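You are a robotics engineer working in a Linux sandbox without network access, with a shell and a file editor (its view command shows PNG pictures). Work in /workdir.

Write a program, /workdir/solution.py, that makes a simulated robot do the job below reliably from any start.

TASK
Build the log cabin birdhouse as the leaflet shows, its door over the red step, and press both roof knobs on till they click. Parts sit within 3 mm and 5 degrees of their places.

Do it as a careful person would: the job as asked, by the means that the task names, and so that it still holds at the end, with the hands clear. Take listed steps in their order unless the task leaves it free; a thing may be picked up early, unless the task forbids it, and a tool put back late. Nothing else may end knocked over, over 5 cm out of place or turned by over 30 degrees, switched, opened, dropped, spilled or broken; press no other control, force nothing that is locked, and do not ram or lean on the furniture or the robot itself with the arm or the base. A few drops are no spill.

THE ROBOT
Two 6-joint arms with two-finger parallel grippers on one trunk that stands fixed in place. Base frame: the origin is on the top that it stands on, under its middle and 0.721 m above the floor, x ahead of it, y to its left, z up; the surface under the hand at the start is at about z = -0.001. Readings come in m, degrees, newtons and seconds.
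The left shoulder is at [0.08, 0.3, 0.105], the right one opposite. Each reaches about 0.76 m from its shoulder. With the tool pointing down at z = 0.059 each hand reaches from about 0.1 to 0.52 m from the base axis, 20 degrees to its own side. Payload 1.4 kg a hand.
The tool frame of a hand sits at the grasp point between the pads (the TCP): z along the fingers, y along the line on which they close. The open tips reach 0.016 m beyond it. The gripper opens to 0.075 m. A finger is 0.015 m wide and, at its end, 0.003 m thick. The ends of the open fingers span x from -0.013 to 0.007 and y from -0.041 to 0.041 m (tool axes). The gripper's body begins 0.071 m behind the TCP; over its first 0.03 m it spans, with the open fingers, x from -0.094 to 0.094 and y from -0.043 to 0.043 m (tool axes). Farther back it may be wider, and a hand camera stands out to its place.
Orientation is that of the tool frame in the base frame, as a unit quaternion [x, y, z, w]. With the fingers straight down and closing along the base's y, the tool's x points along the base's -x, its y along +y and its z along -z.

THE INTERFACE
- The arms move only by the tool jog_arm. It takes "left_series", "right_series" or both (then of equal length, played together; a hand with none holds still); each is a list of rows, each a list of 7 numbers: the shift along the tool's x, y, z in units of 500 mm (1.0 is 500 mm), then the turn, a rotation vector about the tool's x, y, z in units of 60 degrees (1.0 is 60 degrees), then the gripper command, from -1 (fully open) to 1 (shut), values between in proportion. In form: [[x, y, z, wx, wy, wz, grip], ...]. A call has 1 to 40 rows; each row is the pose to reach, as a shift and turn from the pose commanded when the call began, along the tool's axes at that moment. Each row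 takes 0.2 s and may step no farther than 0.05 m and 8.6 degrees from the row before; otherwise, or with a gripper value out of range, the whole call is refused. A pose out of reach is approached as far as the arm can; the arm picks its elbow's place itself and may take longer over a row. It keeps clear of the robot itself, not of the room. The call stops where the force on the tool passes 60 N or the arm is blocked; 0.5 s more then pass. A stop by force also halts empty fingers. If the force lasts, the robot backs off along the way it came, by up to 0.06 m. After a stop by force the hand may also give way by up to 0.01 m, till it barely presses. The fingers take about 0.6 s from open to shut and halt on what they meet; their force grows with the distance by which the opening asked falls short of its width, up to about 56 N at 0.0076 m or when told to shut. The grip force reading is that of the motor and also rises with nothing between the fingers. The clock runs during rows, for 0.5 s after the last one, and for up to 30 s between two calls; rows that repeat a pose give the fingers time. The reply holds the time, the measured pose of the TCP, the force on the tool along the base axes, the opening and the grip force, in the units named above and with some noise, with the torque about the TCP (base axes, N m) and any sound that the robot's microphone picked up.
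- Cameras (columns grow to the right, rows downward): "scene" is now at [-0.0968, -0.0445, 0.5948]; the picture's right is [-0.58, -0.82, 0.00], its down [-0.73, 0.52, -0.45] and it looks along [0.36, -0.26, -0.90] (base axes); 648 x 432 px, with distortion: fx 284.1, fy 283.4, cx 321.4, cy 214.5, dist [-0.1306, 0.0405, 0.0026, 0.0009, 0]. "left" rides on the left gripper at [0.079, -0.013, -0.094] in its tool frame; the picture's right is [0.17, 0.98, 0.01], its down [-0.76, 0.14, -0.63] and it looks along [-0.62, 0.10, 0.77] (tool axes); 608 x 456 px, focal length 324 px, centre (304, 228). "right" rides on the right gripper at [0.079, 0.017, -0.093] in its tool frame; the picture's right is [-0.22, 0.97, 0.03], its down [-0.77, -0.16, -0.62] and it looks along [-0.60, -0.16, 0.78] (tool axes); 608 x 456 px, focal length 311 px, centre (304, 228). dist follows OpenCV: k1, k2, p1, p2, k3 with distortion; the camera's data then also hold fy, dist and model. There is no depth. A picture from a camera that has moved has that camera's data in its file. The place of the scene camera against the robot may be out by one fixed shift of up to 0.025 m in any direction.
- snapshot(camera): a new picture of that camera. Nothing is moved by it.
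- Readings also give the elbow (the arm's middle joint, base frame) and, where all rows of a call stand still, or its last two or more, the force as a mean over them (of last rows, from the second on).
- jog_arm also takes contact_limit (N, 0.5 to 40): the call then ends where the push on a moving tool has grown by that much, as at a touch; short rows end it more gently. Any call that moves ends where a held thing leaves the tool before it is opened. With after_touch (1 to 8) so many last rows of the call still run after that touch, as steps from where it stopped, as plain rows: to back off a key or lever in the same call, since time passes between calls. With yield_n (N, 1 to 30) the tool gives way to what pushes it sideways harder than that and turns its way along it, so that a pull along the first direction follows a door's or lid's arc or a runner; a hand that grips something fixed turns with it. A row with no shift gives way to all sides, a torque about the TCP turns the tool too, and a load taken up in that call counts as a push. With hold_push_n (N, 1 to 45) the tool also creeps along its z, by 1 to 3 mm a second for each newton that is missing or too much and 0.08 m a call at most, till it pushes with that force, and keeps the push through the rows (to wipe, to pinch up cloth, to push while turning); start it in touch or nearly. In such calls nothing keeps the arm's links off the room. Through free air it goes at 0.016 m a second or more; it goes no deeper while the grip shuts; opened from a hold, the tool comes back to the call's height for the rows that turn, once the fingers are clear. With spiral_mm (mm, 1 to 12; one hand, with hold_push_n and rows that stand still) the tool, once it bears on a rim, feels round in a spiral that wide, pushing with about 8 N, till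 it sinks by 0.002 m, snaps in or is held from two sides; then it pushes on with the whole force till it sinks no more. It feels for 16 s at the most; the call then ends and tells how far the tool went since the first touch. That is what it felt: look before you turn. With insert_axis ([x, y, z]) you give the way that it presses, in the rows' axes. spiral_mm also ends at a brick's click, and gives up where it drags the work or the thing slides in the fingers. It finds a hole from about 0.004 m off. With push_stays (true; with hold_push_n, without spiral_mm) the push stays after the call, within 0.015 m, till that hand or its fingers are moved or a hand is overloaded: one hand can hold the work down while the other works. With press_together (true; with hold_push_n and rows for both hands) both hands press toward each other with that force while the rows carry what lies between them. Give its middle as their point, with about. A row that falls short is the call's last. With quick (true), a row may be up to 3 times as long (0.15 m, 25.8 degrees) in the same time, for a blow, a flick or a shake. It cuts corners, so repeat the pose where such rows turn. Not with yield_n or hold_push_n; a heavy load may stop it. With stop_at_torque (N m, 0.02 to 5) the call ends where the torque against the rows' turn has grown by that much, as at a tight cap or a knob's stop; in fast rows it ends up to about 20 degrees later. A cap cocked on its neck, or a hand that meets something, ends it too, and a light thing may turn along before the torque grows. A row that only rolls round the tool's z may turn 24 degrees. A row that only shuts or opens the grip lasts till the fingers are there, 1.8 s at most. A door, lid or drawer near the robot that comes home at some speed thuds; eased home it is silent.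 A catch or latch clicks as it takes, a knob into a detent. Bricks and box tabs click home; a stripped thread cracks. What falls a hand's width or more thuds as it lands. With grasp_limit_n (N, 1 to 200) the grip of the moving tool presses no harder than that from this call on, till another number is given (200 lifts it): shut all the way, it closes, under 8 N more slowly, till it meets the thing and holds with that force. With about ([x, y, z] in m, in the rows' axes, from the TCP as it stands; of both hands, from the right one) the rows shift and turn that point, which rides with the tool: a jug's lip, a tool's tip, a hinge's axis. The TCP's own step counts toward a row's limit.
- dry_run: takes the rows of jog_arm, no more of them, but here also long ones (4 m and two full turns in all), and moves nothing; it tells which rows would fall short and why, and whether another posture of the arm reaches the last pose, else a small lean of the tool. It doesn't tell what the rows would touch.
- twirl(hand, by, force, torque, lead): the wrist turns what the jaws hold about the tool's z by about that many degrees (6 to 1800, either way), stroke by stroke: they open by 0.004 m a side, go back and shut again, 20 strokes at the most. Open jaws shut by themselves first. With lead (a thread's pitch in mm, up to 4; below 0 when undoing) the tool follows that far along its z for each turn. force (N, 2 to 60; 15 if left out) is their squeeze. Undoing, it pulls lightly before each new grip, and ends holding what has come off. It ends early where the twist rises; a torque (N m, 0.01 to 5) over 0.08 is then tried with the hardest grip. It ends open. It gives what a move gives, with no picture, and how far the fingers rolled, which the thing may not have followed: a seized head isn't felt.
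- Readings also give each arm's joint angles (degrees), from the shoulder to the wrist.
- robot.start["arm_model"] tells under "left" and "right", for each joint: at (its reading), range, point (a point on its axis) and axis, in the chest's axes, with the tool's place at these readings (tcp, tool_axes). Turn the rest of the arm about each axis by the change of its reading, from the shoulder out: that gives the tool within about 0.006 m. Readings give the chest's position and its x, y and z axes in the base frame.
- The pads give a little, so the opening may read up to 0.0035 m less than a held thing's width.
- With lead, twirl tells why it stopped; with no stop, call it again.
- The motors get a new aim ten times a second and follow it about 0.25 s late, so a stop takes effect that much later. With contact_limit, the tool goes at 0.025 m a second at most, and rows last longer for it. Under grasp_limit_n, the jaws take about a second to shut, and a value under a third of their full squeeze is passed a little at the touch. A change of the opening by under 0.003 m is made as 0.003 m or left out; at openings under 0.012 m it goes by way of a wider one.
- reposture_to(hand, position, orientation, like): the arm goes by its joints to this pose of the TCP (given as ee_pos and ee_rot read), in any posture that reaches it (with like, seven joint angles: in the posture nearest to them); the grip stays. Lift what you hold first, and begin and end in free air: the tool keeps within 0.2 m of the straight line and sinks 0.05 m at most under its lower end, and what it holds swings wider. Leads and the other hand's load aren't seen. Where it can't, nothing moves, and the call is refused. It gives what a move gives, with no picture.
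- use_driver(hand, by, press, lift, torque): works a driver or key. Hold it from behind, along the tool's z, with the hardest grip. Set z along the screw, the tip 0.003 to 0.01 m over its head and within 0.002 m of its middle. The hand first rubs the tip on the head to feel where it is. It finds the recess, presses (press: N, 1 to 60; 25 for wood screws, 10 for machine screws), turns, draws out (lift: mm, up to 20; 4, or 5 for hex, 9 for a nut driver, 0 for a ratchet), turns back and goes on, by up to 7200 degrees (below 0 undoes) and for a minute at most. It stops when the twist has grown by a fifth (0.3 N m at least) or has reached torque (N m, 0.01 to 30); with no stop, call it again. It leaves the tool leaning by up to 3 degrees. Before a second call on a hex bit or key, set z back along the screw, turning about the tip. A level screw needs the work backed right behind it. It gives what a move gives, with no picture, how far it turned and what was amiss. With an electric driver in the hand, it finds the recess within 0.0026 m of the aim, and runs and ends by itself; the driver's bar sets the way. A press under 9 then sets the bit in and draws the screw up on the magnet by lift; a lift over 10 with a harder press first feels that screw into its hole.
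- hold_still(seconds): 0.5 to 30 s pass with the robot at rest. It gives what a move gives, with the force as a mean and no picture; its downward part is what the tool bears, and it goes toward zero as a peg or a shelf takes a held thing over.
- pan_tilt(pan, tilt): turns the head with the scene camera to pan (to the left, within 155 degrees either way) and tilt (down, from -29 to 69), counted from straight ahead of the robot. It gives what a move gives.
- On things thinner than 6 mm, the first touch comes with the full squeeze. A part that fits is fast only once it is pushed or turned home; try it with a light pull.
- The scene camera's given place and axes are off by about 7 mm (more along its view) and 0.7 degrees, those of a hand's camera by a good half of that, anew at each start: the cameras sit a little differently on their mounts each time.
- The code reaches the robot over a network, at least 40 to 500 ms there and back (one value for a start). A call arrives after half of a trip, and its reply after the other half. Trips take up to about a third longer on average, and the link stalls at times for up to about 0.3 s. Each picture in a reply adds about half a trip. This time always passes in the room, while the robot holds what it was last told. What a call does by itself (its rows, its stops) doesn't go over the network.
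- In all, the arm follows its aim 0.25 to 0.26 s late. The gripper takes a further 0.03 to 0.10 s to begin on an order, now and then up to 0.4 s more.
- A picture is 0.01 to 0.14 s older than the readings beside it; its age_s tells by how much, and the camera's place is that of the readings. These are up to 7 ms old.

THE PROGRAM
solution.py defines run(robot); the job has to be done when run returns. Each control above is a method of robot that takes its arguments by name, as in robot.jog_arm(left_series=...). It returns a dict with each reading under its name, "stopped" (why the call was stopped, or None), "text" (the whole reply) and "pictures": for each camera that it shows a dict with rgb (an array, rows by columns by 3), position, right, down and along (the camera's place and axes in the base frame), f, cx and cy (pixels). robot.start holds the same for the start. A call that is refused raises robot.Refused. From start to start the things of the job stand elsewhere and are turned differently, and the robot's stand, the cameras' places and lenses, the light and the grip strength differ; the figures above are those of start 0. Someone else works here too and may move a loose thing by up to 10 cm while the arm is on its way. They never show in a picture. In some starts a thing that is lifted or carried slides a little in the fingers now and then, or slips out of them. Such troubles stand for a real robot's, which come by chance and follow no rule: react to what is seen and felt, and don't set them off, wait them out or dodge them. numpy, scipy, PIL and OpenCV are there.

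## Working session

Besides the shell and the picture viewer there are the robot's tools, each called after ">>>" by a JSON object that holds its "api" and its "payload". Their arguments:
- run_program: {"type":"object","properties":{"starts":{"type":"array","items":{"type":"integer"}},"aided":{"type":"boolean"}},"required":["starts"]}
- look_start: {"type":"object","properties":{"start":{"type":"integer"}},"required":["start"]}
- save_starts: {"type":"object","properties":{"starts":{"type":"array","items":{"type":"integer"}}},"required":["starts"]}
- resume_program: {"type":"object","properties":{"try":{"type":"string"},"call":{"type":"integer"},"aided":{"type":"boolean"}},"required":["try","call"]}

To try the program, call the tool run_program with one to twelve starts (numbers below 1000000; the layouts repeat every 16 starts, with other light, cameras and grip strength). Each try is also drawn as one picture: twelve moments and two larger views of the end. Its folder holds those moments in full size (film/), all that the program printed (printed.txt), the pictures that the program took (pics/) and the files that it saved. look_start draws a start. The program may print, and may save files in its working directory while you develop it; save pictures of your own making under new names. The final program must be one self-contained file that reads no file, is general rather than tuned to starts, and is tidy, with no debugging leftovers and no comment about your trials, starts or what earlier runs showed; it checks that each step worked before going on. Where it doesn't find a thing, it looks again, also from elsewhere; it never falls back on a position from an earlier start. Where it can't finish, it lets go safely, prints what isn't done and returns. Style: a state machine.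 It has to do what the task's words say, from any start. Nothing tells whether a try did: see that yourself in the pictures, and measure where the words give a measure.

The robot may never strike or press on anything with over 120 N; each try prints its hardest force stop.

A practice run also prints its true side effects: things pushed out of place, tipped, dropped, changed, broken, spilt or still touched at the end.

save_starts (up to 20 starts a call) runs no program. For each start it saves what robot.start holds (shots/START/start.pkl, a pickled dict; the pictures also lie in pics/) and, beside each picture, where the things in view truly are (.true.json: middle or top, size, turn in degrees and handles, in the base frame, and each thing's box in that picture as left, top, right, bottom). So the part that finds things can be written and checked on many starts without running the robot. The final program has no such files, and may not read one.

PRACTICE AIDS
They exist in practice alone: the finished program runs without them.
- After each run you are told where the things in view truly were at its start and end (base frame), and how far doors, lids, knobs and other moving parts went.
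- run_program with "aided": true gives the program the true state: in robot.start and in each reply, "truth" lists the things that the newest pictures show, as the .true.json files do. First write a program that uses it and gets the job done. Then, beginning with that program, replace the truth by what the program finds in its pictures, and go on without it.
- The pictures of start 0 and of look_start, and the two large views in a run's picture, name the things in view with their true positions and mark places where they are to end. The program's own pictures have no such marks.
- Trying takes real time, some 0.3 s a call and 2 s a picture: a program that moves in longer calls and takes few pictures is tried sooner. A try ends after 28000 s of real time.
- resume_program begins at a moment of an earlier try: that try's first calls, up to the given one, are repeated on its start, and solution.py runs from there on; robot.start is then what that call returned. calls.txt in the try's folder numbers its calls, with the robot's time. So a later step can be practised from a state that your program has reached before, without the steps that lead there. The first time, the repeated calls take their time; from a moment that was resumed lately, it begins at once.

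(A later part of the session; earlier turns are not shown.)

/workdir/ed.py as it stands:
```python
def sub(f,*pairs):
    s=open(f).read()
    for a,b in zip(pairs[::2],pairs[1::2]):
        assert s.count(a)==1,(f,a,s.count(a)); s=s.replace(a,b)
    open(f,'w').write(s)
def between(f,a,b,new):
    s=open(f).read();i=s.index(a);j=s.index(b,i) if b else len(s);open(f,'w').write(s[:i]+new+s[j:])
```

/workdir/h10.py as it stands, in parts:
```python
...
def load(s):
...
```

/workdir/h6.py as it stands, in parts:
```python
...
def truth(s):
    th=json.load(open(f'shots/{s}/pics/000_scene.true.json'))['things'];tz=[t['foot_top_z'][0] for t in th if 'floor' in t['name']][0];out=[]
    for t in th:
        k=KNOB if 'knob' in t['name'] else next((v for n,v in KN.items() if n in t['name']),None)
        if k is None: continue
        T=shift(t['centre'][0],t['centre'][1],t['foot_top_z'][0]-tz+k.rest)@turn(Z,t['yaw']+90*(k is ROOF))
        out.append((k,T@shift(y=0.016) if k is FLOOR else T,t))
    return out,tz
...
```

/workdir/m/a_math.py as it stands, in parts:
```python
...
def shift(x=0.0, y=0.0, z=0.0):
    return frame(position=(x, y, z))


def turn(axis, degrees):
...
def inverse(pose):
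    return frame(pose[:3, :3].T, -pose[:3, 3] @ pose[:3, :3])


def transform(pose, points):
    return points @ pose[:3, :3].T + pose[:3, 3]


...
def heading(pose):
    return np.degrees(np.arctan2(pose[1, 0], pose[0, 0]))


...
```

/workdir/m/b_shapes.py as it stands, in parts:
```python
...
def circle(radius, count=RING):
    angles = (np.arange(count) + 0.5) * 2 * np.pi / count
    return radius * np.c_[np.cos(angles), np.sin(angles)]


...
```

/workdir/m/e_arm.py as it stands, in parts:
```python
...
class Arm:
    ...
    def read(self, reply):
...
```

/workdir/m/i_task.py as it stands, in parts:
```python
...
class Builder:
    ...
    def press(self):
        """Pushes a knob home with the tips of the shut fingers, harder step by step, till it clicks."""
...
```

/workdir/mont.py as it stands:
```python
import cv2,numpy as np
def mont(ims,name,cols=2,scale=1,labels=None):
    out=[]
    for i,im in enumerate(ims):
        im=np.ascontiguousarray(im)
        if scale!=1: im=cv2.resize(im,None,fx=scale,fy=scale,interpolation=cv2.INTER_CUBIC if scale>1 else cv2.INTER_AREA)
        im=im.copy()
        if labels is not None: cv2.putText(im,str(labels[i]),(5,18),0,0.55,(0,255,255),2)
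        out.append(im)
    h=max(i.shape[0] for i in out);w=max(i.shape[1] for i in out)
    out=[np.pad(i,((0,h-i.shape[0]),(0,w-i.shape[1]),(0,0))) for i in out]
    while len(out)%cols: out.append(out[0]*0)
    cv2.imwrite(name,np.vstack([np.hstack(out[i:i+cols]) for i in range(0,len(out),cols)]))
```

>>> {"api": "run_program", "payload": {"starts": [33,35,37,40,44,45], "aided": true}}

```text
start 33: the program ran to its end; ended at 1365 s after 888 calls; force stops 0; side effects: none; picture: runs/015_start33/film.png
truly, at the start (base frame, m): birdhouse floor middle [0.19, -0.484, 0.004], turned 130.0 degrees; long log middle [-0.091, -0.815, 0.006], turned -38.0 degrees; long log middle [-0.072, -0.779, 0.006], turned -41.0 degrees; short log middle [0.327, -0.346, 0.006], turned -35.0 degrees; short log middle [0.361, -0.309, 0.006], turned -47.0 degrees; long log middle [-0.047, -0.724, 0.006], turned -36.0 degrees; long log middle [-0.014, -0.678, 0.006], turned -32.0 degrees; short log middle [0.385, -0.244, 0.006], turned -48.0 degrees; short log middle [0.425, -0.225, 0.006], turned -43.0 degrees; long log middle [0.027, -0.659, 0.006], turned 146.0 degrees; long log middle [0.054, -0.613, 0.006], turned -32.0 degrees; short log middle [0.448, -0.19, 0.006], turned -48.0 degrees; short log middle [0.484, -0.141, 0.006], turned -38.0 degrees; door gable middle [0.262, -0.192, 0.045], turned -148.0 degrees; plain gable middle [0.215, -0.157, 0.045], turned -134.0 degrees; birdhouse roof middle [-0.221, -0.605, 0.035], turned 164.0 degrees
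truly, at the end (base frame, m): birdhouse floor middle [0.19, -0.484, 0.004], turned 130.0 degrees; long log middle [0.144, -0.522, 0.056], turned 131.0 degrees; long log middle [0.212, -0.463, 0.056], turned 130.0 degrees; short log middle [0.215, -0.538, 0.026], turned -140.0 degrees; short log middle [0.14, -0.449, 0.026], turned -140.0 degrees; long log middle [0.143, -0.522, 0.036], turned -50.0 degrees; short log middle [0.14, -0.448, 0.046], turned -139.0 degrees; short log middle [0.215, -0.537, 0.046], turned -139.0 degrees; long log middle [0.143, -0.523, 0.017], turned 130.0 degrees; short log middle [0.14, -0.452, 0.071], turned -138.0 degrees; short log middle [0.215, -0.537, 0.066], turned -139.0 degrees; door gable middle [0.262, -0.192, 0.045], turned -148.0 degrees; plain gable middle [0.215, -0.157, 0.045], turned -134.0 degrees; birdhouse roof middle [-0.222, -0.603, 0.033], turned 162.0 degrees; roof knob middle [0.386, -0.108, 0.006], turned 96.0 degrees; roof knob middle [0.31, -0.096, 0.006], turned -65.0 degrees
seat: the short log doesn't go in
seat: the short log doesn't go in
seat: the short log doesn't go in
seat: the short log doesn't go in
seat: the short log doesn't go in
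seat: the short log doesn't go in
seat: the short log doesn't go in
seat: the short log doesn't go in
seat: the short log doesn't go in
Not done: short log 6, door gable, plain gable, roof, knob 1, knob 2, pressing the knobs home
final 11 worst 1.9 {}
placed 11 pictures 182 real 1807 cpu 245 sim 1363.0

start 35: the program ran to its end; ended at 1033 s after 697 calls; force stops 0; side effects: none; picture: runs/015_start35/film.png
truly, at the start (base frame, m): birdhouse floor middle [0.334, -0.283, 0.012], turned 83.0 degrees; long log middle [0.355, -0.756, 0.015], turned -8.0 degrees; long log middle [0.359, -0.704, 0.015], turned -3.0 degrees; short log middle [0.433, -0.134, 0.015], turned -7.0 degrees; short log middle [0.437, -0.072, 0.015], turned -3.0 degrees; long log middle [0.373, -0.638, 0.015], turned -13.0 degrees; long log middle [0.373, -0.602, 0.015], turned 168.0 degrees; short log middle [0.448, -0.021, 0.015], turned 3.0 degrees; short log middle [0.444, 0.021, 0.015], turned -1.0 degrees; long log middle [0.386, -0.551, 0.015], turned -13.0 degrees; short log middle [0.428, 0.07, 0.015], turned 8.0 degrees; short log middle [0.426, 0.133, 0.015], turned -1.0 degrees; door gable middle [0.322, -0.062, 0.053], turned -107.0 degrees; plain gable middle [0.242, -0.059, 0.053], turned -89.0 degrees; birdhouse roof middle [0.166, -0.694, 0.042], turned -111.0 degrees; roof knob middle [0.295, 0.116, 0.015], turned -5.0 degrees
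truly, at the end (base frame, m): birdhouse floor middle [0.334, -0.283, 0.012], turned 83.0 degrees; long log middle [0.275, -0.274, 0.065], turned 82.0 degrees; short log middle [0.311, -0.338, 0.035], turned -7.0 degrees; short log middle [0.326, -0.223, 0.035], turned -7.0 degrees; long log middle [0.274, -0.275, 0.045], turned 82.0 degrees; short log middle [0.311, -0.338, 0.055], turned -7.0 degrees; short log middle [0.327, -0.223, 0.055], turned -7.0 degrees; long log middle [0.274, -0.274, 0.025], turned 83.0 degrees; short log middle [0.311, -0.338, 0.075], turned -8.0 degrees; short log middle [0.327, -0.223, 0.075], turned -8.0 degrees; plain gable middle [0.274, -0.274, 0.122], turned -98.0 degrees; birdhouse roof middle [0.317, -0.28, 0.12], turned -98.0 degrees; roof knob middle [0.274, -0.274, 0.17], turned -62.0 degrees; roof knob middle [0.363, -0.286, 0.17], turned 168.0 degrees; roof tray middle [0.287, -0.609, 0.006], turned 79.0 degrees; birdhouse leaflet middle [-0.14, -0.302, 0.132], turned 85.0 degrees
grasp: the arm fell short
The birdhouse is built and both knobs have clicked.
final 12 worst 1.7 {'roof': [0.9, 1.2, 0.0], 'knob 2': [1.6, -0.4, 0.5], 'knob 1': [0.6, -0.1, 0.5]}
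placed 17 pictures 130 real 1243 cpu 164 sim 1031.1

start 37: the program ran to its end; ended at 1231 s after 719 calls; force stops 0; side effects: none; picture: runs/015_start37/film.png
truly, at the start (base frame, m): birdhouse floor middle [0.357, -0.211, 0.009], turned 89.0 degrees; long log middle [0.448, -0.628, 0.012], turned 11.0 degrees; long log middle [0.442, -0.565, 0.012], turned 7.0 degrees; short log middle [0.408, -0.021, 0.012], turned 6.0 degrees; short log middle [0.397, 0.027, 0.012], turned -3.0 degrees; long log middle [0.428, -0.523, 0.012], turned 12.0 degrees; long log middle [0.419, -0.475, 0.012], turned 19.0 degrees; short log middle [0.394, 0.069, 0.012], turned -3.0 degrees; short log middle [0.396, 0.125, 0.012], turned 6.0 degrees; long log middle [0.395, -0.434, 0.012], turned 20.0 degrees; long log middle [0.388, -0.382, 0.012], turned -166.0 degrees; short log middle [0.402, 0.175, 0.012], turned 7.0 degrees; short log middle [0.406, 0.224, 0.012], turned -177.0 degrees; door gable middle [0.292, 0.062, 0.05], turned -97.0 degrees; plain gable middle [0.223, 0.049, 0.05], turned -99.0 degrees; birdhouse roof middle [0.256, -0.611, 0.039], turned 99.0 degrees
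truly, at the end (base frame, m): birdhouse floor middle [0.357, -0.211, 0.009], turned 89.0 degrees; long log middle [0.297, -0.21, 0.062], turned 88.0 degrees; short log middle [0.341, -0.27, 0.032], turned -1.0 degrees; short log middle [0.343, -0.153, 0.032], turned -1.0 degrees; long log middle [0.297, -0.21, 0.042], turned 89.0 degrees; short log middle [0.34, -0.269, 0.052], turned -1.0 degrees; short log middle [0.343, -0.153, 0.052], turned -2.0 degrees; long log middle [0.296, -0.211, 0.022], turned 89.0 degrees; short log middle [0.344, -0.153, 0.072], turned -2.0 degrees; short log middle [0.34, -0.27, 0.072], turned 179.0 degrees; plain gable middle [0.297, -0.21, 0.12], turned -91.0 degrees; birdhouse roof middle [0.341, -0.212, 0.117], turned 89.0 degrees; roof knob middle [0.297, -0.21, 0.167], turned -155.0 degrees; roof knob middle [0.387, -0.213, 0.167], turned -44.0 degrees; roof tray middle [0.333, -0.516, 0.003], turned 101.0 degrees; birdhouse leaflet middle [-0.129, -0.292, 0.129], turned 103.0 degrees
The birdhouse is built and both knobs have clicked.
final 12 worst 2.0 {'roof': [-1.3, -0.0, 0.0], 'knob 2': [-0.0, -1.0, 0.5], 'knob 1': [-1.5, -1.0, 0.5]}
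placed 17 pictures 142 real 1403 cpu 205 sim 1228.0

start 40: the program ran to its end; ended at 924 s after 588 calls; force stops 0; side effects: none; picture: runs/015_start40/film.png
truly, at the start (base frame, m): birdhouse floor middle [0.259, -0.23, 0.007], turned 97.0 degrees; long log middle [0.423, -0.656, 0.009], turned -156.0 degrees; long log middle [0.404, -0.616, 0.009], turned 24.0 degrees; short log middle [0.332, -0.032, 0.009], turned 0.0 degrees; short log middle [0.3, 0.004, 0.009], turned 180.0 degrees; long log middle [0.39, -0.57, 0.009], turned 14.0 degrees; long log middle [0.38, -0.527, 0.009], turned 12.0 degrees; short log middle [0.323, 0.059, 0.009], turned 1.0 degrees; short log middle [0.313, 0.098, 0.009], turned 7.0 degrees; long log middle [0.369, -0.469, 0.009], turned -166.0 degrees; long log middle [0.347, -0.426, 0.009], turned 6.0 degrees; short log middle [0.291, 0.147, 0.009], turned 5.0 degrees; short log middle [0.284, 0.185, 0.009], turned 4.0 degrees; door gable middle [0.123, -0.003, 0.048], turned -82.0 degrees; plain gable middle [0.2, -0.004, 0.048], turned -79.0 degrees; birdhouse roof middle [0.118, -0.613, 0.036], turned 151.0 degrees
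truly, at the end (base frame, m): birdhouse floor middle [0.259, -0.23, 0.007], turned 97.0 degrees; long log middle [0.197, -0.238, 0.059], turned 97.0 degrees; short log middle [0.249, -0.29, 0.029], turned 7.0 degrees; short log middle [0.236, -0.175, 0.029], turned -173.0 degrees; long log middle [0.198, -0.238, 0.039], turned 97.0 degrees; short log middle [0.249, -0.291, 0.049], turned 6.0 degrees; short log middle [0.249, -0.291, 0.069], turned 6.0 degrees; long log middle [0.198, -0.238, 0.02], turned -83.0 degrees; long log middle [0.288, -0.227, 0.02], turned 97.0 degrees; short log middle [0.235, -0.176, 0.049], turned -174.0 degrees; short log middle [0.236, -0.176, 0.069], turned -174.0 degrees; plain gable middle [0.197, -0.238, 0.117], turned -83.0 degrees; birdhouse roof middle [0.242, -0.234, 0.115], turned -84.0 degrees; roof knob middle [0.287, -0.229, 0.164], turned -14.0 degrees; roof knob middle [-0.077, -0.073, 0.003], turned -32.0 degrees; roof tray middle [0.301, -0.565, 0.0], turned 106.0 degrees
approach: there is no clear way
approach: there is no clear way
approach: there is no clear way
approach: there is no clear way
approach: there is no clear way
approach: there is no clear way
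approach: there is no clear way
approach: there is no clear way
approach: there is no clear way
Not done: knob 2, pressing the knobs home
final 12 worst 2.4 {'roof': [-1.9, 1.4, 0.0], 'knob 1': [-2.4, 1.1, -0.5]}
placed 16 pictures 107 real 1066 cpu 128 sim 921.5

start 44: the program ran to its end; ended at 917 s after 640 calls; force stops 0; side effects: none; picture: runs/015_start44/film.png
truly, at the start (base frame, m): birdhouse floor middle [0.322, -0.202, 0.01], turned 171.0 degrees; long log middle [0.393, -0.623, 0.013], turned -4.0 degrees; long log middle [0.398, -0.583, 0.013], turned -7.0 degrees; short log middle [0.417, -0.058, 0.013], turned -13.0 degrees; short log middle [0.413, -0.004, 0.013], turned 5.0 degrees; long log middle [0.384, -0.531, 0.013], turned -15.0 degrees; long log middle [0.397, -0.491, 0.013], turned -19.0 degrees; short log middle [0.418, 0.045, 0.013], turned -1.0 degrees; short log middle [0.423, 0.103, 0.013], turned -7.0 degrees; long log middle [0.404, -0.434, 0.013], turned 179.0 degrees; long log middle [0.406, -0.379, 0.013], turned -2.0 degrees; short log middle [0.427, 0.142, 0.013], turned -6.0 degrees; short log middle [0.427, 0.18, 0.013], turned -2.0 degrees; door gable middle [0.289, 0.032, 0.051], turned -96.0 degrees; plain gable middle [0.219, 0.051, 0.051], turned -102.0 degrees; birdhouse roof middle [0.121, -0.498, 0.04], turned -150.0 degrees
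truly, at the end (base frame, m): birdhouse floor middle [0.322, -0.202, 0.01], turned 171.0 degrees; long log middle [0.313, -0.262, 0.043], turned -9.0 degrees; short log middle [0.262, -0.209, 0.033], turned 81.0 degrees; long log middle [0.325, -0.173, 0.043], turned -8.0 degrees; long log middle [0.326, -0.173, 0.023], turned -9.0 degrees; long log middle [0.312, -0.262, 0.023], turned 171.0 degrees; short log middle [0.262, -0.208, 0.073], turned 82.0 degrees; birdhouse roof middle [0.319, -0.219, 0.118], turned -8.0 degrees; roof knob middle [0.313, -0.262, 0.168], turned -151.0 degrees; roof knob middle [0.326, -0.173, 0.168], turned -177.0 degrees; roof tray middle [0.308, -0.496, 0.004], turned 87.0 degrees
The birdhouse is built and both knobs have clicked.
final 9 worst 1.6 {'roof': [0.3, 1.3, 0.0], 'knob 2': [-0.5, -0.3, 0.5], 'knob 1': [0.6, -0.3, 0.5]}
placed 17 pictures 116 real 1133 cpu 117 sim 914.9

start 45: the program ran to its end; ended at 10327 s after 4387 calls; force stops 0; side effects: none; picture: runs/015_start45/film.png
truly, at the start (base frame, m): birdhouse floor middle [0.398, -0.323, 0.009], turned -12.0 degrees; long log middle [0.271, -0.775, 0.012], turned -13.0 degrees; long log middle [0.275, -0.738, 0.012], turned -13.0 degrees; short log middle [0.483, -0.179, 0.012], turned -2.0 degrees; short log middle [0.482, -0.125, 0.012], turned -8.0 degrees; long log middle [0.303, -0.689, 0.012], turned 158.0 degrees; long log middle [0.314, -0.643, 0.012], turned 160.0 degrees; short log middle [0.47, -0.083, 0.012], turned -9.0 degrees; short log middle [0.5, -0.036, 0.012], turned -4.0 degrees; long log middle [0.324, -0.602, 0.012], turned -25.0 degrees; long log middle [0.332, -0.551, 0.012], turned -33.0 degrees; short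 log middle [0.502, 0.028, 0.012], turned 159.0 degrees; short log middle [0.522, 0.075, 0.012], turned -11.0 degrees; door gable middle [0.361, -0.069, 0.05], turned -105.0 degrees; plain gable middle [0.286, -0.072, 0.05], turned -98.0 degrees; birdhouse roof middle [0.054, -0.628, 0.039], turned -25.0 degrees
truly, at the end (base frame, m): birdhouse floor middle [0.398, -0.323, 0.009], turned -12.0 degrees; long log middle [0.412, -0.264, 0.062], turned -11.0 degrees; long log middle [0.395, -0.352, 0.062], turned -11.0 degrees; short log middle [0.459, -0.319, 0.032], turned 78.0 degrees; short log middle [0.346, -0.296, 0.032], turned 78.0 degrees; long log middle [0.412, -0.263, 0.042], turned 169.0 degrees; long log middle [0.394, -0.352, 0.042], turned 169.0 degrees; short log middle [0.346, -0.297, 0.052], turned 79.0 degrees; short log middle [0.46, -0.319, 0.052], turned 79.0 degrees; long log middle [0.411, -0.263, 0.022], turned -12.0 degrees; long log middle [0.393, -0.352, 0.022], turned -12.0 degrees; short log middle [0.346, -0.298, 0.072], turned 80.0 degrees; short log middle [0.478, 0.041, 0.012], turned -12.0 degrees; door gable middle [0.361, -0.069, 0.05], turned -105.0 degrees; plain gable middle [0.286, -0.072, 0.05], turned -98.0 degrees; birdhouse roof middle [0.054, -0.628, 0.039], turned -25.0 degrees
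seat: the long log doesn't go in
seat: the long log doesn't go in
seat: the short log doesn't go in
search: a short log can't be found
grasp: the arm fell short
search: a short log can't be found
grasp: a pose is out of reach
carry: the short log can't be set down as it is held
carry: the short log can't be set down as it is held
search: the arm fell short
recover: it found no way there; nothing moved
recover: the arm fell short
finish: the arm fell short
Not done: short log 6, door gable, plain gable, roof, knob 1, knob 2, pressing the knobs home
final 11 worst 3.1 {}
placed 11 pictures 1183 real 11476 cpu 3769 sim 10324.0
```

```bash
cd /workdir; ls -la --time-style=full-iso runs/015_start*/dbg.txt runs/015_start*/trace.pkl | cut -c24-
```

```text
t    104345 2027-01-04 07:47:46.772072992 +0000 runs/015_start33/dbg.txt
t  24685972 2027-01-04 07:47:46.789339238 +0000 runs/015_start33/trace.pkl
t     72443 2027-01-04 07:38:04.474544891 +0000 runs/015_start35/dbg.txt
t  19096306 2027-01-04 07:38:04.485314677 +0000 runs/015_start35/trace.pkl
t     73558 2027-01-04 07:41:04.549639510 +0000 runs/015_start37/dbg.txt
t  20868314 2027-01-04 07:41:04.565322273 +0000 runs/015_start37/trace.pkl
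t     69158 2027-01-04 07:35:09.950400821 +0000 runs/015_start40/dbg.txt
t  18109383 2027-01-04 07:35:09.965307316 +0000 runs/015_start40/trace.pkl
t     72163 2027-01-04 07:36:16.137655482 +0000 runs/015_start44/dbg.txt
t  17813297 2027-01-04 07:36:16.153310108 +0000 runs/015_start44/trace.pkl
t    367149 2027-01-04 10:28:39.085029979 +0000 runs/015_start45/dbg.txt
t 155472928 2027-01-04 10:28:39.233746362 +0000 runs/015_start45/trace.pkl
```

```bash
cd /workdir && awk '/== choose short log 6/{f=1} f' runs/015_start33/dbg.txt | tr -s ' ' | cut -c1-170 | head -64; grep "TRUTH\|PLACED" runs/015_start33/dbg.txt | tail -8 | tr -s ' '
```

```text
== choose short log 6 t=840 call 497
 plan right short log@439,-195 1.02 0 [2. 0. 9.3] 0 False
== approach short log 6 t=840 call 497
 fit 105 short log@439,-195 n=202 sc=0.83 m=0.71 [ 0.4 -0.1 0.4 -0.1 -0.3 -0.1] sd [0.8 0.8 0.8 0.5 0.3 0.3]
== grasp short log 6 t=846 call 501
 settle [ 0.1 -0.5 -0.4] [ 0. 0.7 0.3 -0.4 -0.1 0.2]
 settle [ 0.5 0.5 -0.5] [ 0.1 0.7 0.2 -0.2 0.1 -0.2]
 at pick [-0. 0.7 0.5 -0.1 -0.2 -0.1]
 width 0.019
== carry short log 6 t=856 call 507
 fit 106 short log@163,-462 n=130 sc=0.83 m=0.75 [ 0.1 0. 0.8 1.2 -0.5 -0.2] sd [1.9 0.4 2. 1.5 1.8 0.5]
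 fit 106 floor@163,-495 n=688 sc=0.78 m=0.63 [-1.3 0.6 -0.6 -0.1 0.9 -0.1] sd [1.1 1.1 0.7 0.3 0.3 0.3]
 fit 106 long log@197,-466 n=144 sc=0.83 m=0.72 [ 0.3 0.4 -0.4 0.2 -0.1 -0.1] sd [0.5 0.6 0.6 0.6 0.2 0.2]
 fit 106 long log@127,-523 n=81 sc=0.83 m=0.77 [ 0.1 0.8 -0.3 0.1 -0.2 -0.2] sd [0.3 0.3 0.5 0.7 0.2 0.2]
== seat short log 6 t=861 call 510
 before look [-0.4 1.1 12.3 -0.4 0.8 12.3]
 fit 107 short log@124,-449 n=130 sc=0.82 m=0.69 [ 0.1 -0. 0.1 -0.1 -0.1 -0. ] sd [1.6 0.2 1.6 1. 1.5 0.2]
 fit 107 floor@163,-495 n=422 sc=0.76 m=0.56 [-1.2 -0.9 -0.4 -0.1 0.3 0.2] sd [0.6 0.7 0.6 0.2 0.2 0.2]
 fit 107 long log@197,-466 n=75 sc=0.85 m=0.67 [-0.4 -0.4 -0.5 0.1 0.2 0.1] sd [0.4 0.4 0.5 0.6 0.2 0.2]
 fit 107 long log@128,-523 n=61 sc=0.79 m=0.58 [-0.2 0.2 -0. 0. -0.1 0.1] sd [0.3 0.3 0.5 0.7 0.2 0.2]
 after look [-1. 1.8 12.7 -1. 1.4 12.8]
 settle [-0. -0.3 -1.7 -0. -0.3 -1.2] [ 0.4 -0.1 0.3 -0.2 0. 0.3]
 settle [ 0.2 -0.6 -0.7 0.1 -0.6 -1. ] [ 0.2 -0.4 0. 0.1 -0.1 0.1]
 settle [ 0.1 -1.1 1.3 0.2 -1.3 0.9] [-0. -0.2 -0.8 0.5 -0.2 0.1]
 settle [ 0.2 0.3 1. 0.6 -0.3 0.7] [-0.3 0.3 0.2 0.2 -0.3 -0.5]
 settle [-0.3 -0.6 0. 0.1 -1.2 0. ] [-0.1 0. 0.3 -0.2 -0.3 -0.4]
 settle [ 0.8 -0.1 -0.8 0.3 0.4 -0.5] [ 0.3 -0.6 0.2 -0. -0.1 0.1]
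 settle [ 1.6 -1. 1.3 1.6 -1.1 0.9] [-0.2 -0.5 -0.6 0.3 -0.1 -0.4]
 settle [ 0.4 -0.2 -0.1 0.5 -0.3 0.2] [-0. -0. 0.3 0.3 -0.1 0. ]
 hover [ 0.2 -0.4 7.9 0.2 -0.5 8.2] [-0.1 -0.9 1.9]
 pressed -3 [0.5 0.3 0.9 0.5 0.3 1.4] [-0.8 -1. 5.6]
 fit 108 short log@126,-449 n=130 sc=0.80 m=0.58 [-0. 0.1 -0. 0.5 0. 0. ] sd [0.5 0.2 0.8 1. 0.8 0.2]
 fit 108 floor@163,-495 n=393 sc=0.73 m=0.53 [-0.7 0.8 -0.9 0.4 1.1 0.3] sd [1.8 1.9 1.7 0.5 0.5 0.6]
 fit 108 long log@197,-466 n=90 sc=0.84 m=0.67 [ 0.5 0.4 -1.2 -0. 0.2 -0.2] sd [0.7 0.7 0.8 0.6 0.3 0.3]
 fit 108 long log@127,-523 n=67 sc=0.75 m=0.55 [-0.2 0. 0.6 0. -0.2 0.2] sd [0.3 0.3 0.6 0.7 0.3 0.2]
 SEEN [ 1.1 -0.7 2. 1.1 -0.9 3.3]
 before look [ 0.1 -0.1 13.4 0.1 0.1 12.7]
 fit 109 short log@126,-450 n=130 sc=0.79 m=0.52 [-0.1 0. -0.2 -0. 0. 0. ] sd [1.5 0.1 1.6 0.8 1.5 0.1]
 fit 109 floor@163,-495 n=432 sc=0.72 m=0.58 [-1.5 -0.8 -0.6 0.4 0.7 0.1] sd [1.1 1.1 0.8 0.3 0.3 0.4]
 fit 109 long log@197,-466 n=73 sc=0.85 m=0.67 [ 0.1 -0.8 -0.1 0. 0.2 -0. ] sd [0.6 0.6 0.6 0.6 0.2 0.3]
 fit 109 long log@128,-523 n=59 sc=0.78 m=0.59 [ 0. 0.4 0.1 0. 0. -0.1] sd [0.3 0.3 0.5 0.7 0.2 0.2]
 after look [-1.5 0.3 13.5 -1.5 0.5 13.2]
 settle [-0.9 0.5 0.2 -1.4 1.1 0.2] [ 0.4 0.3 0.3 -0.4 -0.2 0.5]
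 settle [-0.5 0.7 -1.2 -0.5 0.7 -0.9] [ 0.5 -0.2 0.3 -0.5 -0.2 0.3]
 settle [ 0.3 -0.5 0.6 0.2 -0.5 0.3] [ 0.4 -0.2 0.3 -0.3 -0.2 0.2]
 settle [-0.5 0.9 -0.9 -0. 0.4 -0.7] [ 0.1 0.2 0.2 0.1 -0.2 -0.2]
 settle [ 1.6 -0.4 0.4 1.6 -0.3 0.4] [-0.1 -0.5 -0.3 -0.3 -0.2 -0.4]
 settle [ 0.5 -1. 0.8 0.3 -0.8 0.4] [-0.1 -0.2 0.3 -0.1 -0.2 -0.2]
 settle [ 0.6 -0.1 -0.8 0.4 0.1 -0.9] [-0.3 0.2 0.1 0.4 -0.2 -0.4]
 hover [ 0.3 -0.4 7.2 0.3 -0.2 7.1] [-0.8 0.3 0.7]
 pressed -3 [ 0.3 -0.4 0.8 0.3 -0.1 1.3] [ 1.2 -1.3 5.4]
 fit 110 short log@127,-449 n=129 sc=0.80 m=0.55 [-0. 0.1 -0. 0.3 -0.2 0.1] sd [0.5 0.1 0.8 0.9 0.8 0.2]
 fit 110 floor@163,-495 n=417 sc=0.71 m=0.55 [-0.7 1.5 -1. 0.5 0.9 0.1] sd [1.8 1.9 1.6 0.5 0.5 0.6]
 fit 110 long log@197,-466 n=94 sc=0.84 m=0.67 [ 0.4 0.4 -1.1 -0. 0.1 -0.3] sd [0.7 0.7 0.8 0.6 0.3 0.3]
 fit 110 long log@128,-523 n=65 sc=0.80 m=0.65 [-0.5 0.2 0.4 0. -0.2 0.3] sd [0.3 0.3 0.6 0.7 0.3 0.2]
 SEEN [ 1.5 -0.9 1.8 1.5 -0.7 3.4]
 before look [ 0.2 0.4 12.3 0.2 0. 12.3]
 fit 111 short log@126,-449 n=127 sc=0.81 m=0.56 [ 0.1 -0.1 0.2 -0.1 -0.1 0.1] sd [1.5 0.1 1.6 0.8 1.5 0.1]
 fit 111 floor@163,-495 n=428 sc=0.73 m=0.53 [-0.9 0.6 -0.4 0.6 0.5 -0.2] sd [1.1 1.1 0.8 0.3 0.3 0.4]
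 fit 111 long log@197,-466 n=78 sc=0.85 m=0.67 [-0. -0.5 -0.1 0. 0.2 -0.2] sd [0.6 0.6 0.6 0.6 0.2 0.3]
 fit 111 long log@128,-523 n=58 sc=0.80 m=0.66 [-0.1 0.3 0. 0.1 0.1 -0.1] sd [0.3 0.3 0.5 0.7 0.2 0.2]
 after look [-0.3 0.4 12.3 -0.3 0.5 13. ]
 settle [-0.4 0.9 -0.2 -0.4 1. -0.2] [ 0.2 0.1 0. -0.3 0.2 0.2]
 settle [-0.3 0.5 -0.6 -0.3 0.6 -0.6] [ 0.2 0.4 -0.8 -0.2 0.2 0.2]
 TRUTH {'long log 4': [1.0, 0.8, 0.5], 'short log 3': [1.2, 0.3, 0.5], 'short log 4': [1.0, -0.2, 0.5]}
 PLACED [ 0.3 0.5 -0.1 0.3 0.5 0.7] vs nominal [ 1. 0.6 0.3 -0.6 -0.4 -0.2]
 TRUTH {'short log 3': [1.8, 1.1, 0.5], 'short log 4': [1.6, 0.6, 0.5], 'long log 5': [1.7, 1.5, 0.5]}
 PLACED [-0.2 -0.3 0.1 -0.2 -0.1 1.2] vs nominal [ 0.4 -0.1 0.7 -1.8 -0.6 -0.1]
 TRUTH {'short log 4': [1.6, 0.6, 0.5], 'long log 5': [2.5, 0.8, 0.5], 'long log 6': [2.4, 1.0, 0.5]}
 PLACED [ 0.4 0.6 -0.1 0.4 0.9 -0.5] vs nominal [ 0.9 0.1 -0.4 2.2 0.3 0.3]
 TRUTH {'long log 5': [2.5, 0.8, -0.5], 'long log 6': [2.4, 1.0, -0.5], 'short log 5': [2.5, 1.9, -0.5]}
 TRUTH {'long log 5': [1.9, -1.4, -0.5], 'long log 6': [0.5, -1.3, -0.5], 'short log 5': [1.3, -1.1, -0.5]}
```

```bash
cd /workdir && cat > tv.py <<'E'
# tv.py run nos... [s=scale] [c=x0,y0,x1,y1] [raw] [g=gamma]: overlay of traced fits
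import sys,pickle,cv2,numpy as np
from mont import *
P,T=pickle.load(open(f'runs/{sys.argv[1]}/trace.pkl','rb'));o=dict(a.split('=') for a in sys.argv[2:] if '=' in a);s=float(o.get('s',1));ims=[];nos=[int(a) for a in sys.argv[2:] if a.lstrip('-').isdigit()]
for n in nos:
    im=cv2.resize(cv2.imdecode(P[n]['png'],1),None,fx=s,fy=s,interpolation=cv2.INTER_CUBIC);im=(255*(im/255.)**float(o.get('g',1))).astype(np.uint8)
    for k,t in enumerate([t for t in T if t['no']==n%len(P) and 'raw' not in sys.argv and o.get('only','') in t['name']]):
        for p,w in zip((t['px']+.5)*s-.5,t['w']): cv2.circle(im,(int(p[0]*16),int(p[1]*16)),12,(0,0,255) if w<.4 else [(0,255,0),(255,255,0),(255,0,255),(0,255,255)][k%4],-1,cv2.LINE_AA,4)
    if 'c' in o: x0,y0,x1,y1=(np.array(o['c'].split(','),float)*s).astype(int);im=im[y0:y1,x0:x1]
    ims.append(im)
mont(ims,'v/t.png',int(o.get('n',2)),1,nos)
E
python tv.py 015_start33 107 108 s=1.6 c=80,0,520,400 only=log
```

```text
(no output)
```

View /workdir/v/t.png

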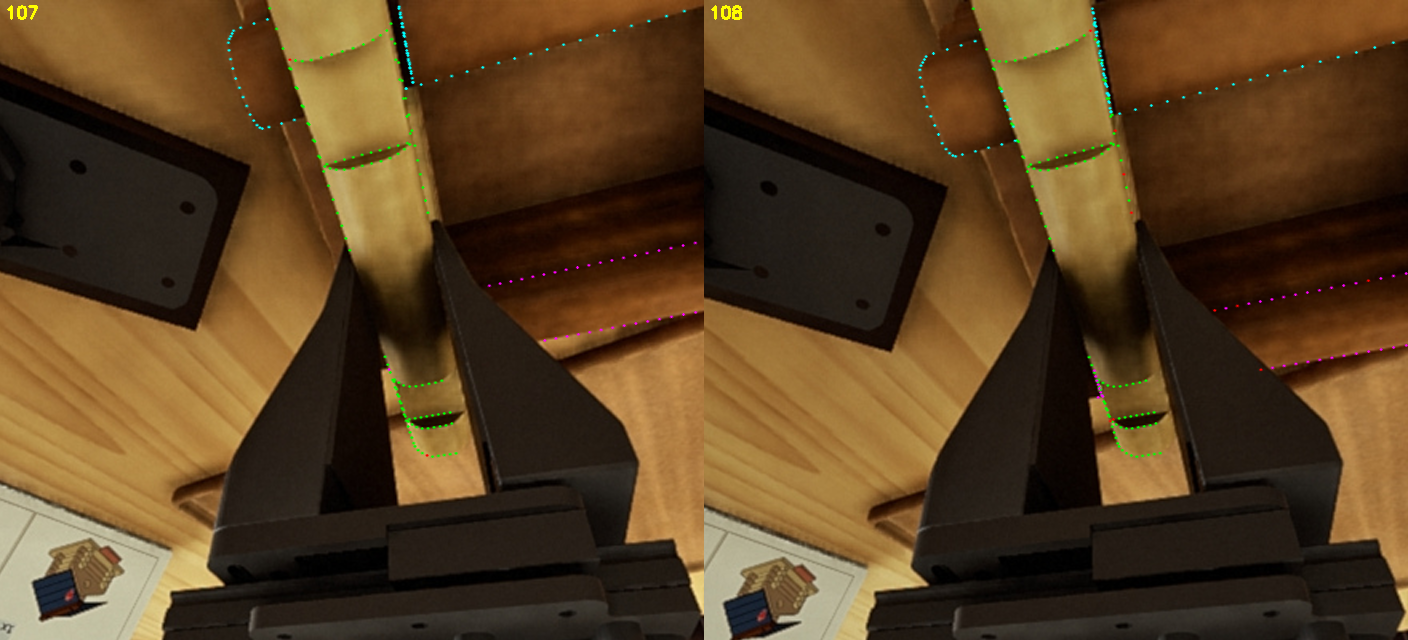

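```bash
cd /workdir && cat > tt.py <<'E'
# tt.py run picnos: truth relative to the floor of things near the house
__name__='x';exec(open('dv.py').read())
TR=pickle.load(open(f'runs/{sys.argv[1]}/truth.pkl','rb'));want=[int(a) for a in sys.argv[2:] if a.isdigit()];zmin=float(([a[2:] for a in sys.argv if a.startswith('z=')]+[0])[0]);F=None
for call,no,tr in TR:
    for t in tr:
        if 'floor' in t['name']: F=shift(t['centre'][0],t['centre'][1],t['foot_top_z'][0])@turn(Z,t['yaw'])@shift(y=.016)
    if no in want:
        out=[]
        for t in tr:
            p=transform(inverse(F),np.array(t['centre']))*1000
            if 'all' in sys.argv: out.append('%s %s yaw%.0f z%s'%(t['name'],(np.array(t['centre'])*1000).round().astype(int),t['yaw'],(np.array(t['foot_top_z'])*1000).round().astype(int)))
            elif np.abs(p[:2]).max()<100 and p[2]>zmin: out.append('%s %s %.1f'%(t['name'][:6],p.round(1),(t['yaw']-heading(F)+45)%90-45))
        print(no,*out,sep=' | ')
E
python tt.py 015_start33 107 108 110 112 115 117 z=60; python - <<'E'
import pickle
print(pickle.load(open('/workdir/runs/015_start33/truth.pkl','rb'))[100][2][0])
E
for s in 33 35 37 40 44 45; do echo $s; grep -A5 "pressed -3" runs/015_start$s/dbg.txt | grep "pressed -3\|SEEN" | tr -d '[]' | awk '/pressed/{printf "%s,%s/",$5,$8} /SEEN/{printf "%s,%s  ",$4,$7}' | cut -c1-520; echo; done
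```

```text
107 | long l [ 2.4 46.  65. ] 0.0 | long l [  2.5 -44.2  65. ] 0.0 | short  [62.3  2.2 87. ] 0.0 | short  [-55.5   1.9  75. ] 0.0
108 | long l [ 2.4 46.  65. ] 0.0 | long l [  2.5 -44.2  65. ] 0.0 | short  [61.   0.7 75. ] 0.0 | short  [-56.2   1.1  75. ] 0.0
110 | long l [ 1.7 45.2 65. ] -1.0 | long l [  2.6 -45.6  65. ] 0.0 | short  [61.1 -0.7 75. ] 1.0 | short  [-56.2   1.1  76. ] 0.0
112 | long l [ 1.7 45.2 65. ] 0.0 | long l [  1.8 -44.9  66. ] 0.0 | short  [59.6  0.6 76. ] 0.0 | short  [-56.8   0.3  76. ] 0.0
115 | long l [ 1.7 45.2 65. ] 0.0 | long l [  1.2 -45.7  65. ] 0.0 | short  [56.  1. 80.] 1.0 | short  [-56.8   0.3  76. ] 0.0
117 | long l [ 1.1 44.4 65. ] 0.0 | long l [  1.2 -45.7  65. ] 0.0 | short  [59.7 -0.8 75. ] 0.0 | short  [-56.7  -1.1  76. ] 0.0
{'name': 'birdhouse floor', 'centre': [0.19, -0.484, 0.004], 'size': [0.19, 0.192, 0.026], 'yaw': 130.0, 'tilt': 0, 'foot_top_z': [-0.009, 0.016]}
33
0.6,0.6/0.8,0.8  1.,0.6/0.9,0.9  4.9,4.9/5.1,6.2  1.3,1.7/0.2,1.6  0.9,1.2/0.8,1.8  0.6,-0.1/1.3,0.1  1.3,1.1/1.1,2.  0.3,0.3/0.,-0.  1.1,1.4/1.1,1.9  -0.1,0.4/-0.6,0.8  -0.1,0.8/-0.1,1.4  0.6,0.8/0.3,0.6  0.9,1.4/2.,3.3  0.8,1.3/1.8,3.4  2.,2./1.,4.4  5.1,5.1/5.2,7.2  1.,1.7/1.4,3.4  3.1,3.6/2.2,6.6  1.6,1.8/1.7,2.6  0.8,1.8/1.4,3.4  1.1,1.9/2.,3.9  1.7,1.9/2.2,4.1  1.2,2./2.8,4.4  1.8,1.8/2.5,4.  5.5,5.7/5.9,8.1  2.3,2.4/1.9,3.9  1.2,1.2/2.,4.2  1.6,1.7/2.4,3.7  1.3,1.8/2.,3.7  0.9,1.2/1.9,3.7  1.4,2.1/1.5,3.2  1

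35
0.6,0.3/1.2,0.6  1.,0.6/1.,0.9  0.5,0.5/0.6,1.  0.1,0.3/0.6,0.4  -0.4,-0.4/0.8,0.3  0.4,0.1/0.8,0.2  -0.1,-0.2/0.5,0.4  0.,-0.5/0.5,-0.  -0.,0./0.5,0.5  -0.2,-0.2/0.1,0.2  0.1,-0.3/0.6,0.  -0.3,-0.3/0.4,-0.2  -1.,-1.2/-0.6,-0.4  -1.5,-1.4/-1.6,-1.4  -0.6,-0.9/0.,-0.2  0.5,2.8/1.3,  0.7,4.2/0.9,  

37
0.3,-0./0.9,0.5  -0.4,-0.4/0.4,0.3  0.5,0.4/1.2,1.  0.4,0.2/0.6,0.2  0.1,0.1/0.7,0.8  -0.2,-0./0.3,0.4  -0.4,0.5/0.6,1.4  -0.4,-0.5/-0.4,-0.3  -0.4,-0.3/0.7,0.7  -0.,-0./0.4,-0.2  0.2,0./0.4,0.5  0.2,-0.3/1.2,-0.1  -0.3,-0.5/0.2,0.1  -0.9,-1./-0.6,-0.9  -0.,-0.5/0.4,0.1  0.4,3.1/0.7,  0.4,2.4/0.5,  

40
0.3,0.3/0.4,0.8  0.5,0.1/0.1,0.3  0.4,0.3/0.9,0.9  1.,1./0.7,0.7  0.,0.3/0.2,0.8  0.5,0.5/0.4,0.7  0.9,0.5/1.4,1.2  -0.1,-0./-0.2,-0.  0.5,0.3/0.4,0.9  -0.4,-0.2/-0.8,-0.1  3.4,3.4/2.9,4.1  0.2,-0.1/0.9,0.9  -0.5,-0.3/-1.,-0.5  -0.7,-1./-1.5,-0.7  2.3,1.2/1.2,1.  -0.3,-0.7/-0.4,-0.5  0.3,3.2/1.,  

44
0.4,0.1/0.3,0.3  0.3,-0.3/0.4,-0.  0.1,0.2/0.1,0.2  0.4,-0.1/-0.,-0.8  -0.1,-0.2/-0.2,-0.3  0.2,-0.1/0.3,0.4  -0.3,0.1/0.2,0.4  0.6,0.5/0.8,0.5  0.7,-0./0.7,0.4  -0.1,0.1/0.,0.5  -0.9,-0.6/-0.6,-0.6  -0.3,-0./0.2,0.2  -0.3,-0.4/-0.,0.2  0.9,0.1/1.,0.4  -0.6,-0.7/-0.6,-1.1  0.2,3.4/1.,  0.3,3.4/-0.1,  

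45
0.9,0.5/1.6,1.5  1.1,1.8/1.8,2.5  6.2,5.6/5.7,8.3  2.8,2.9/3.3,2.9  3.4,3./3.6,3.6  3.2,2.9/3.8,3.8  2.6,2.8/3.3,3.8  0.5,0.1/0.8,0.5  -0.3,0.2/0.2,0.6  3.4,3.8/5.8,6.3  -0.2,0.3/2.,2.8  3.9,4.8/6.4,7.4  0.4,1./1.6,2.1  0.8,-0.1/2.,1.2  1.4,0.8/2.,1.7  -0.4,-0.2/0.,0.6  -0.2,-0./0.8,1.3  2.1,1.6/0.6,0.  -1.1,-0.9/-0.8,-0.6  -0.8,-0.2/-0.3,0.5  
```

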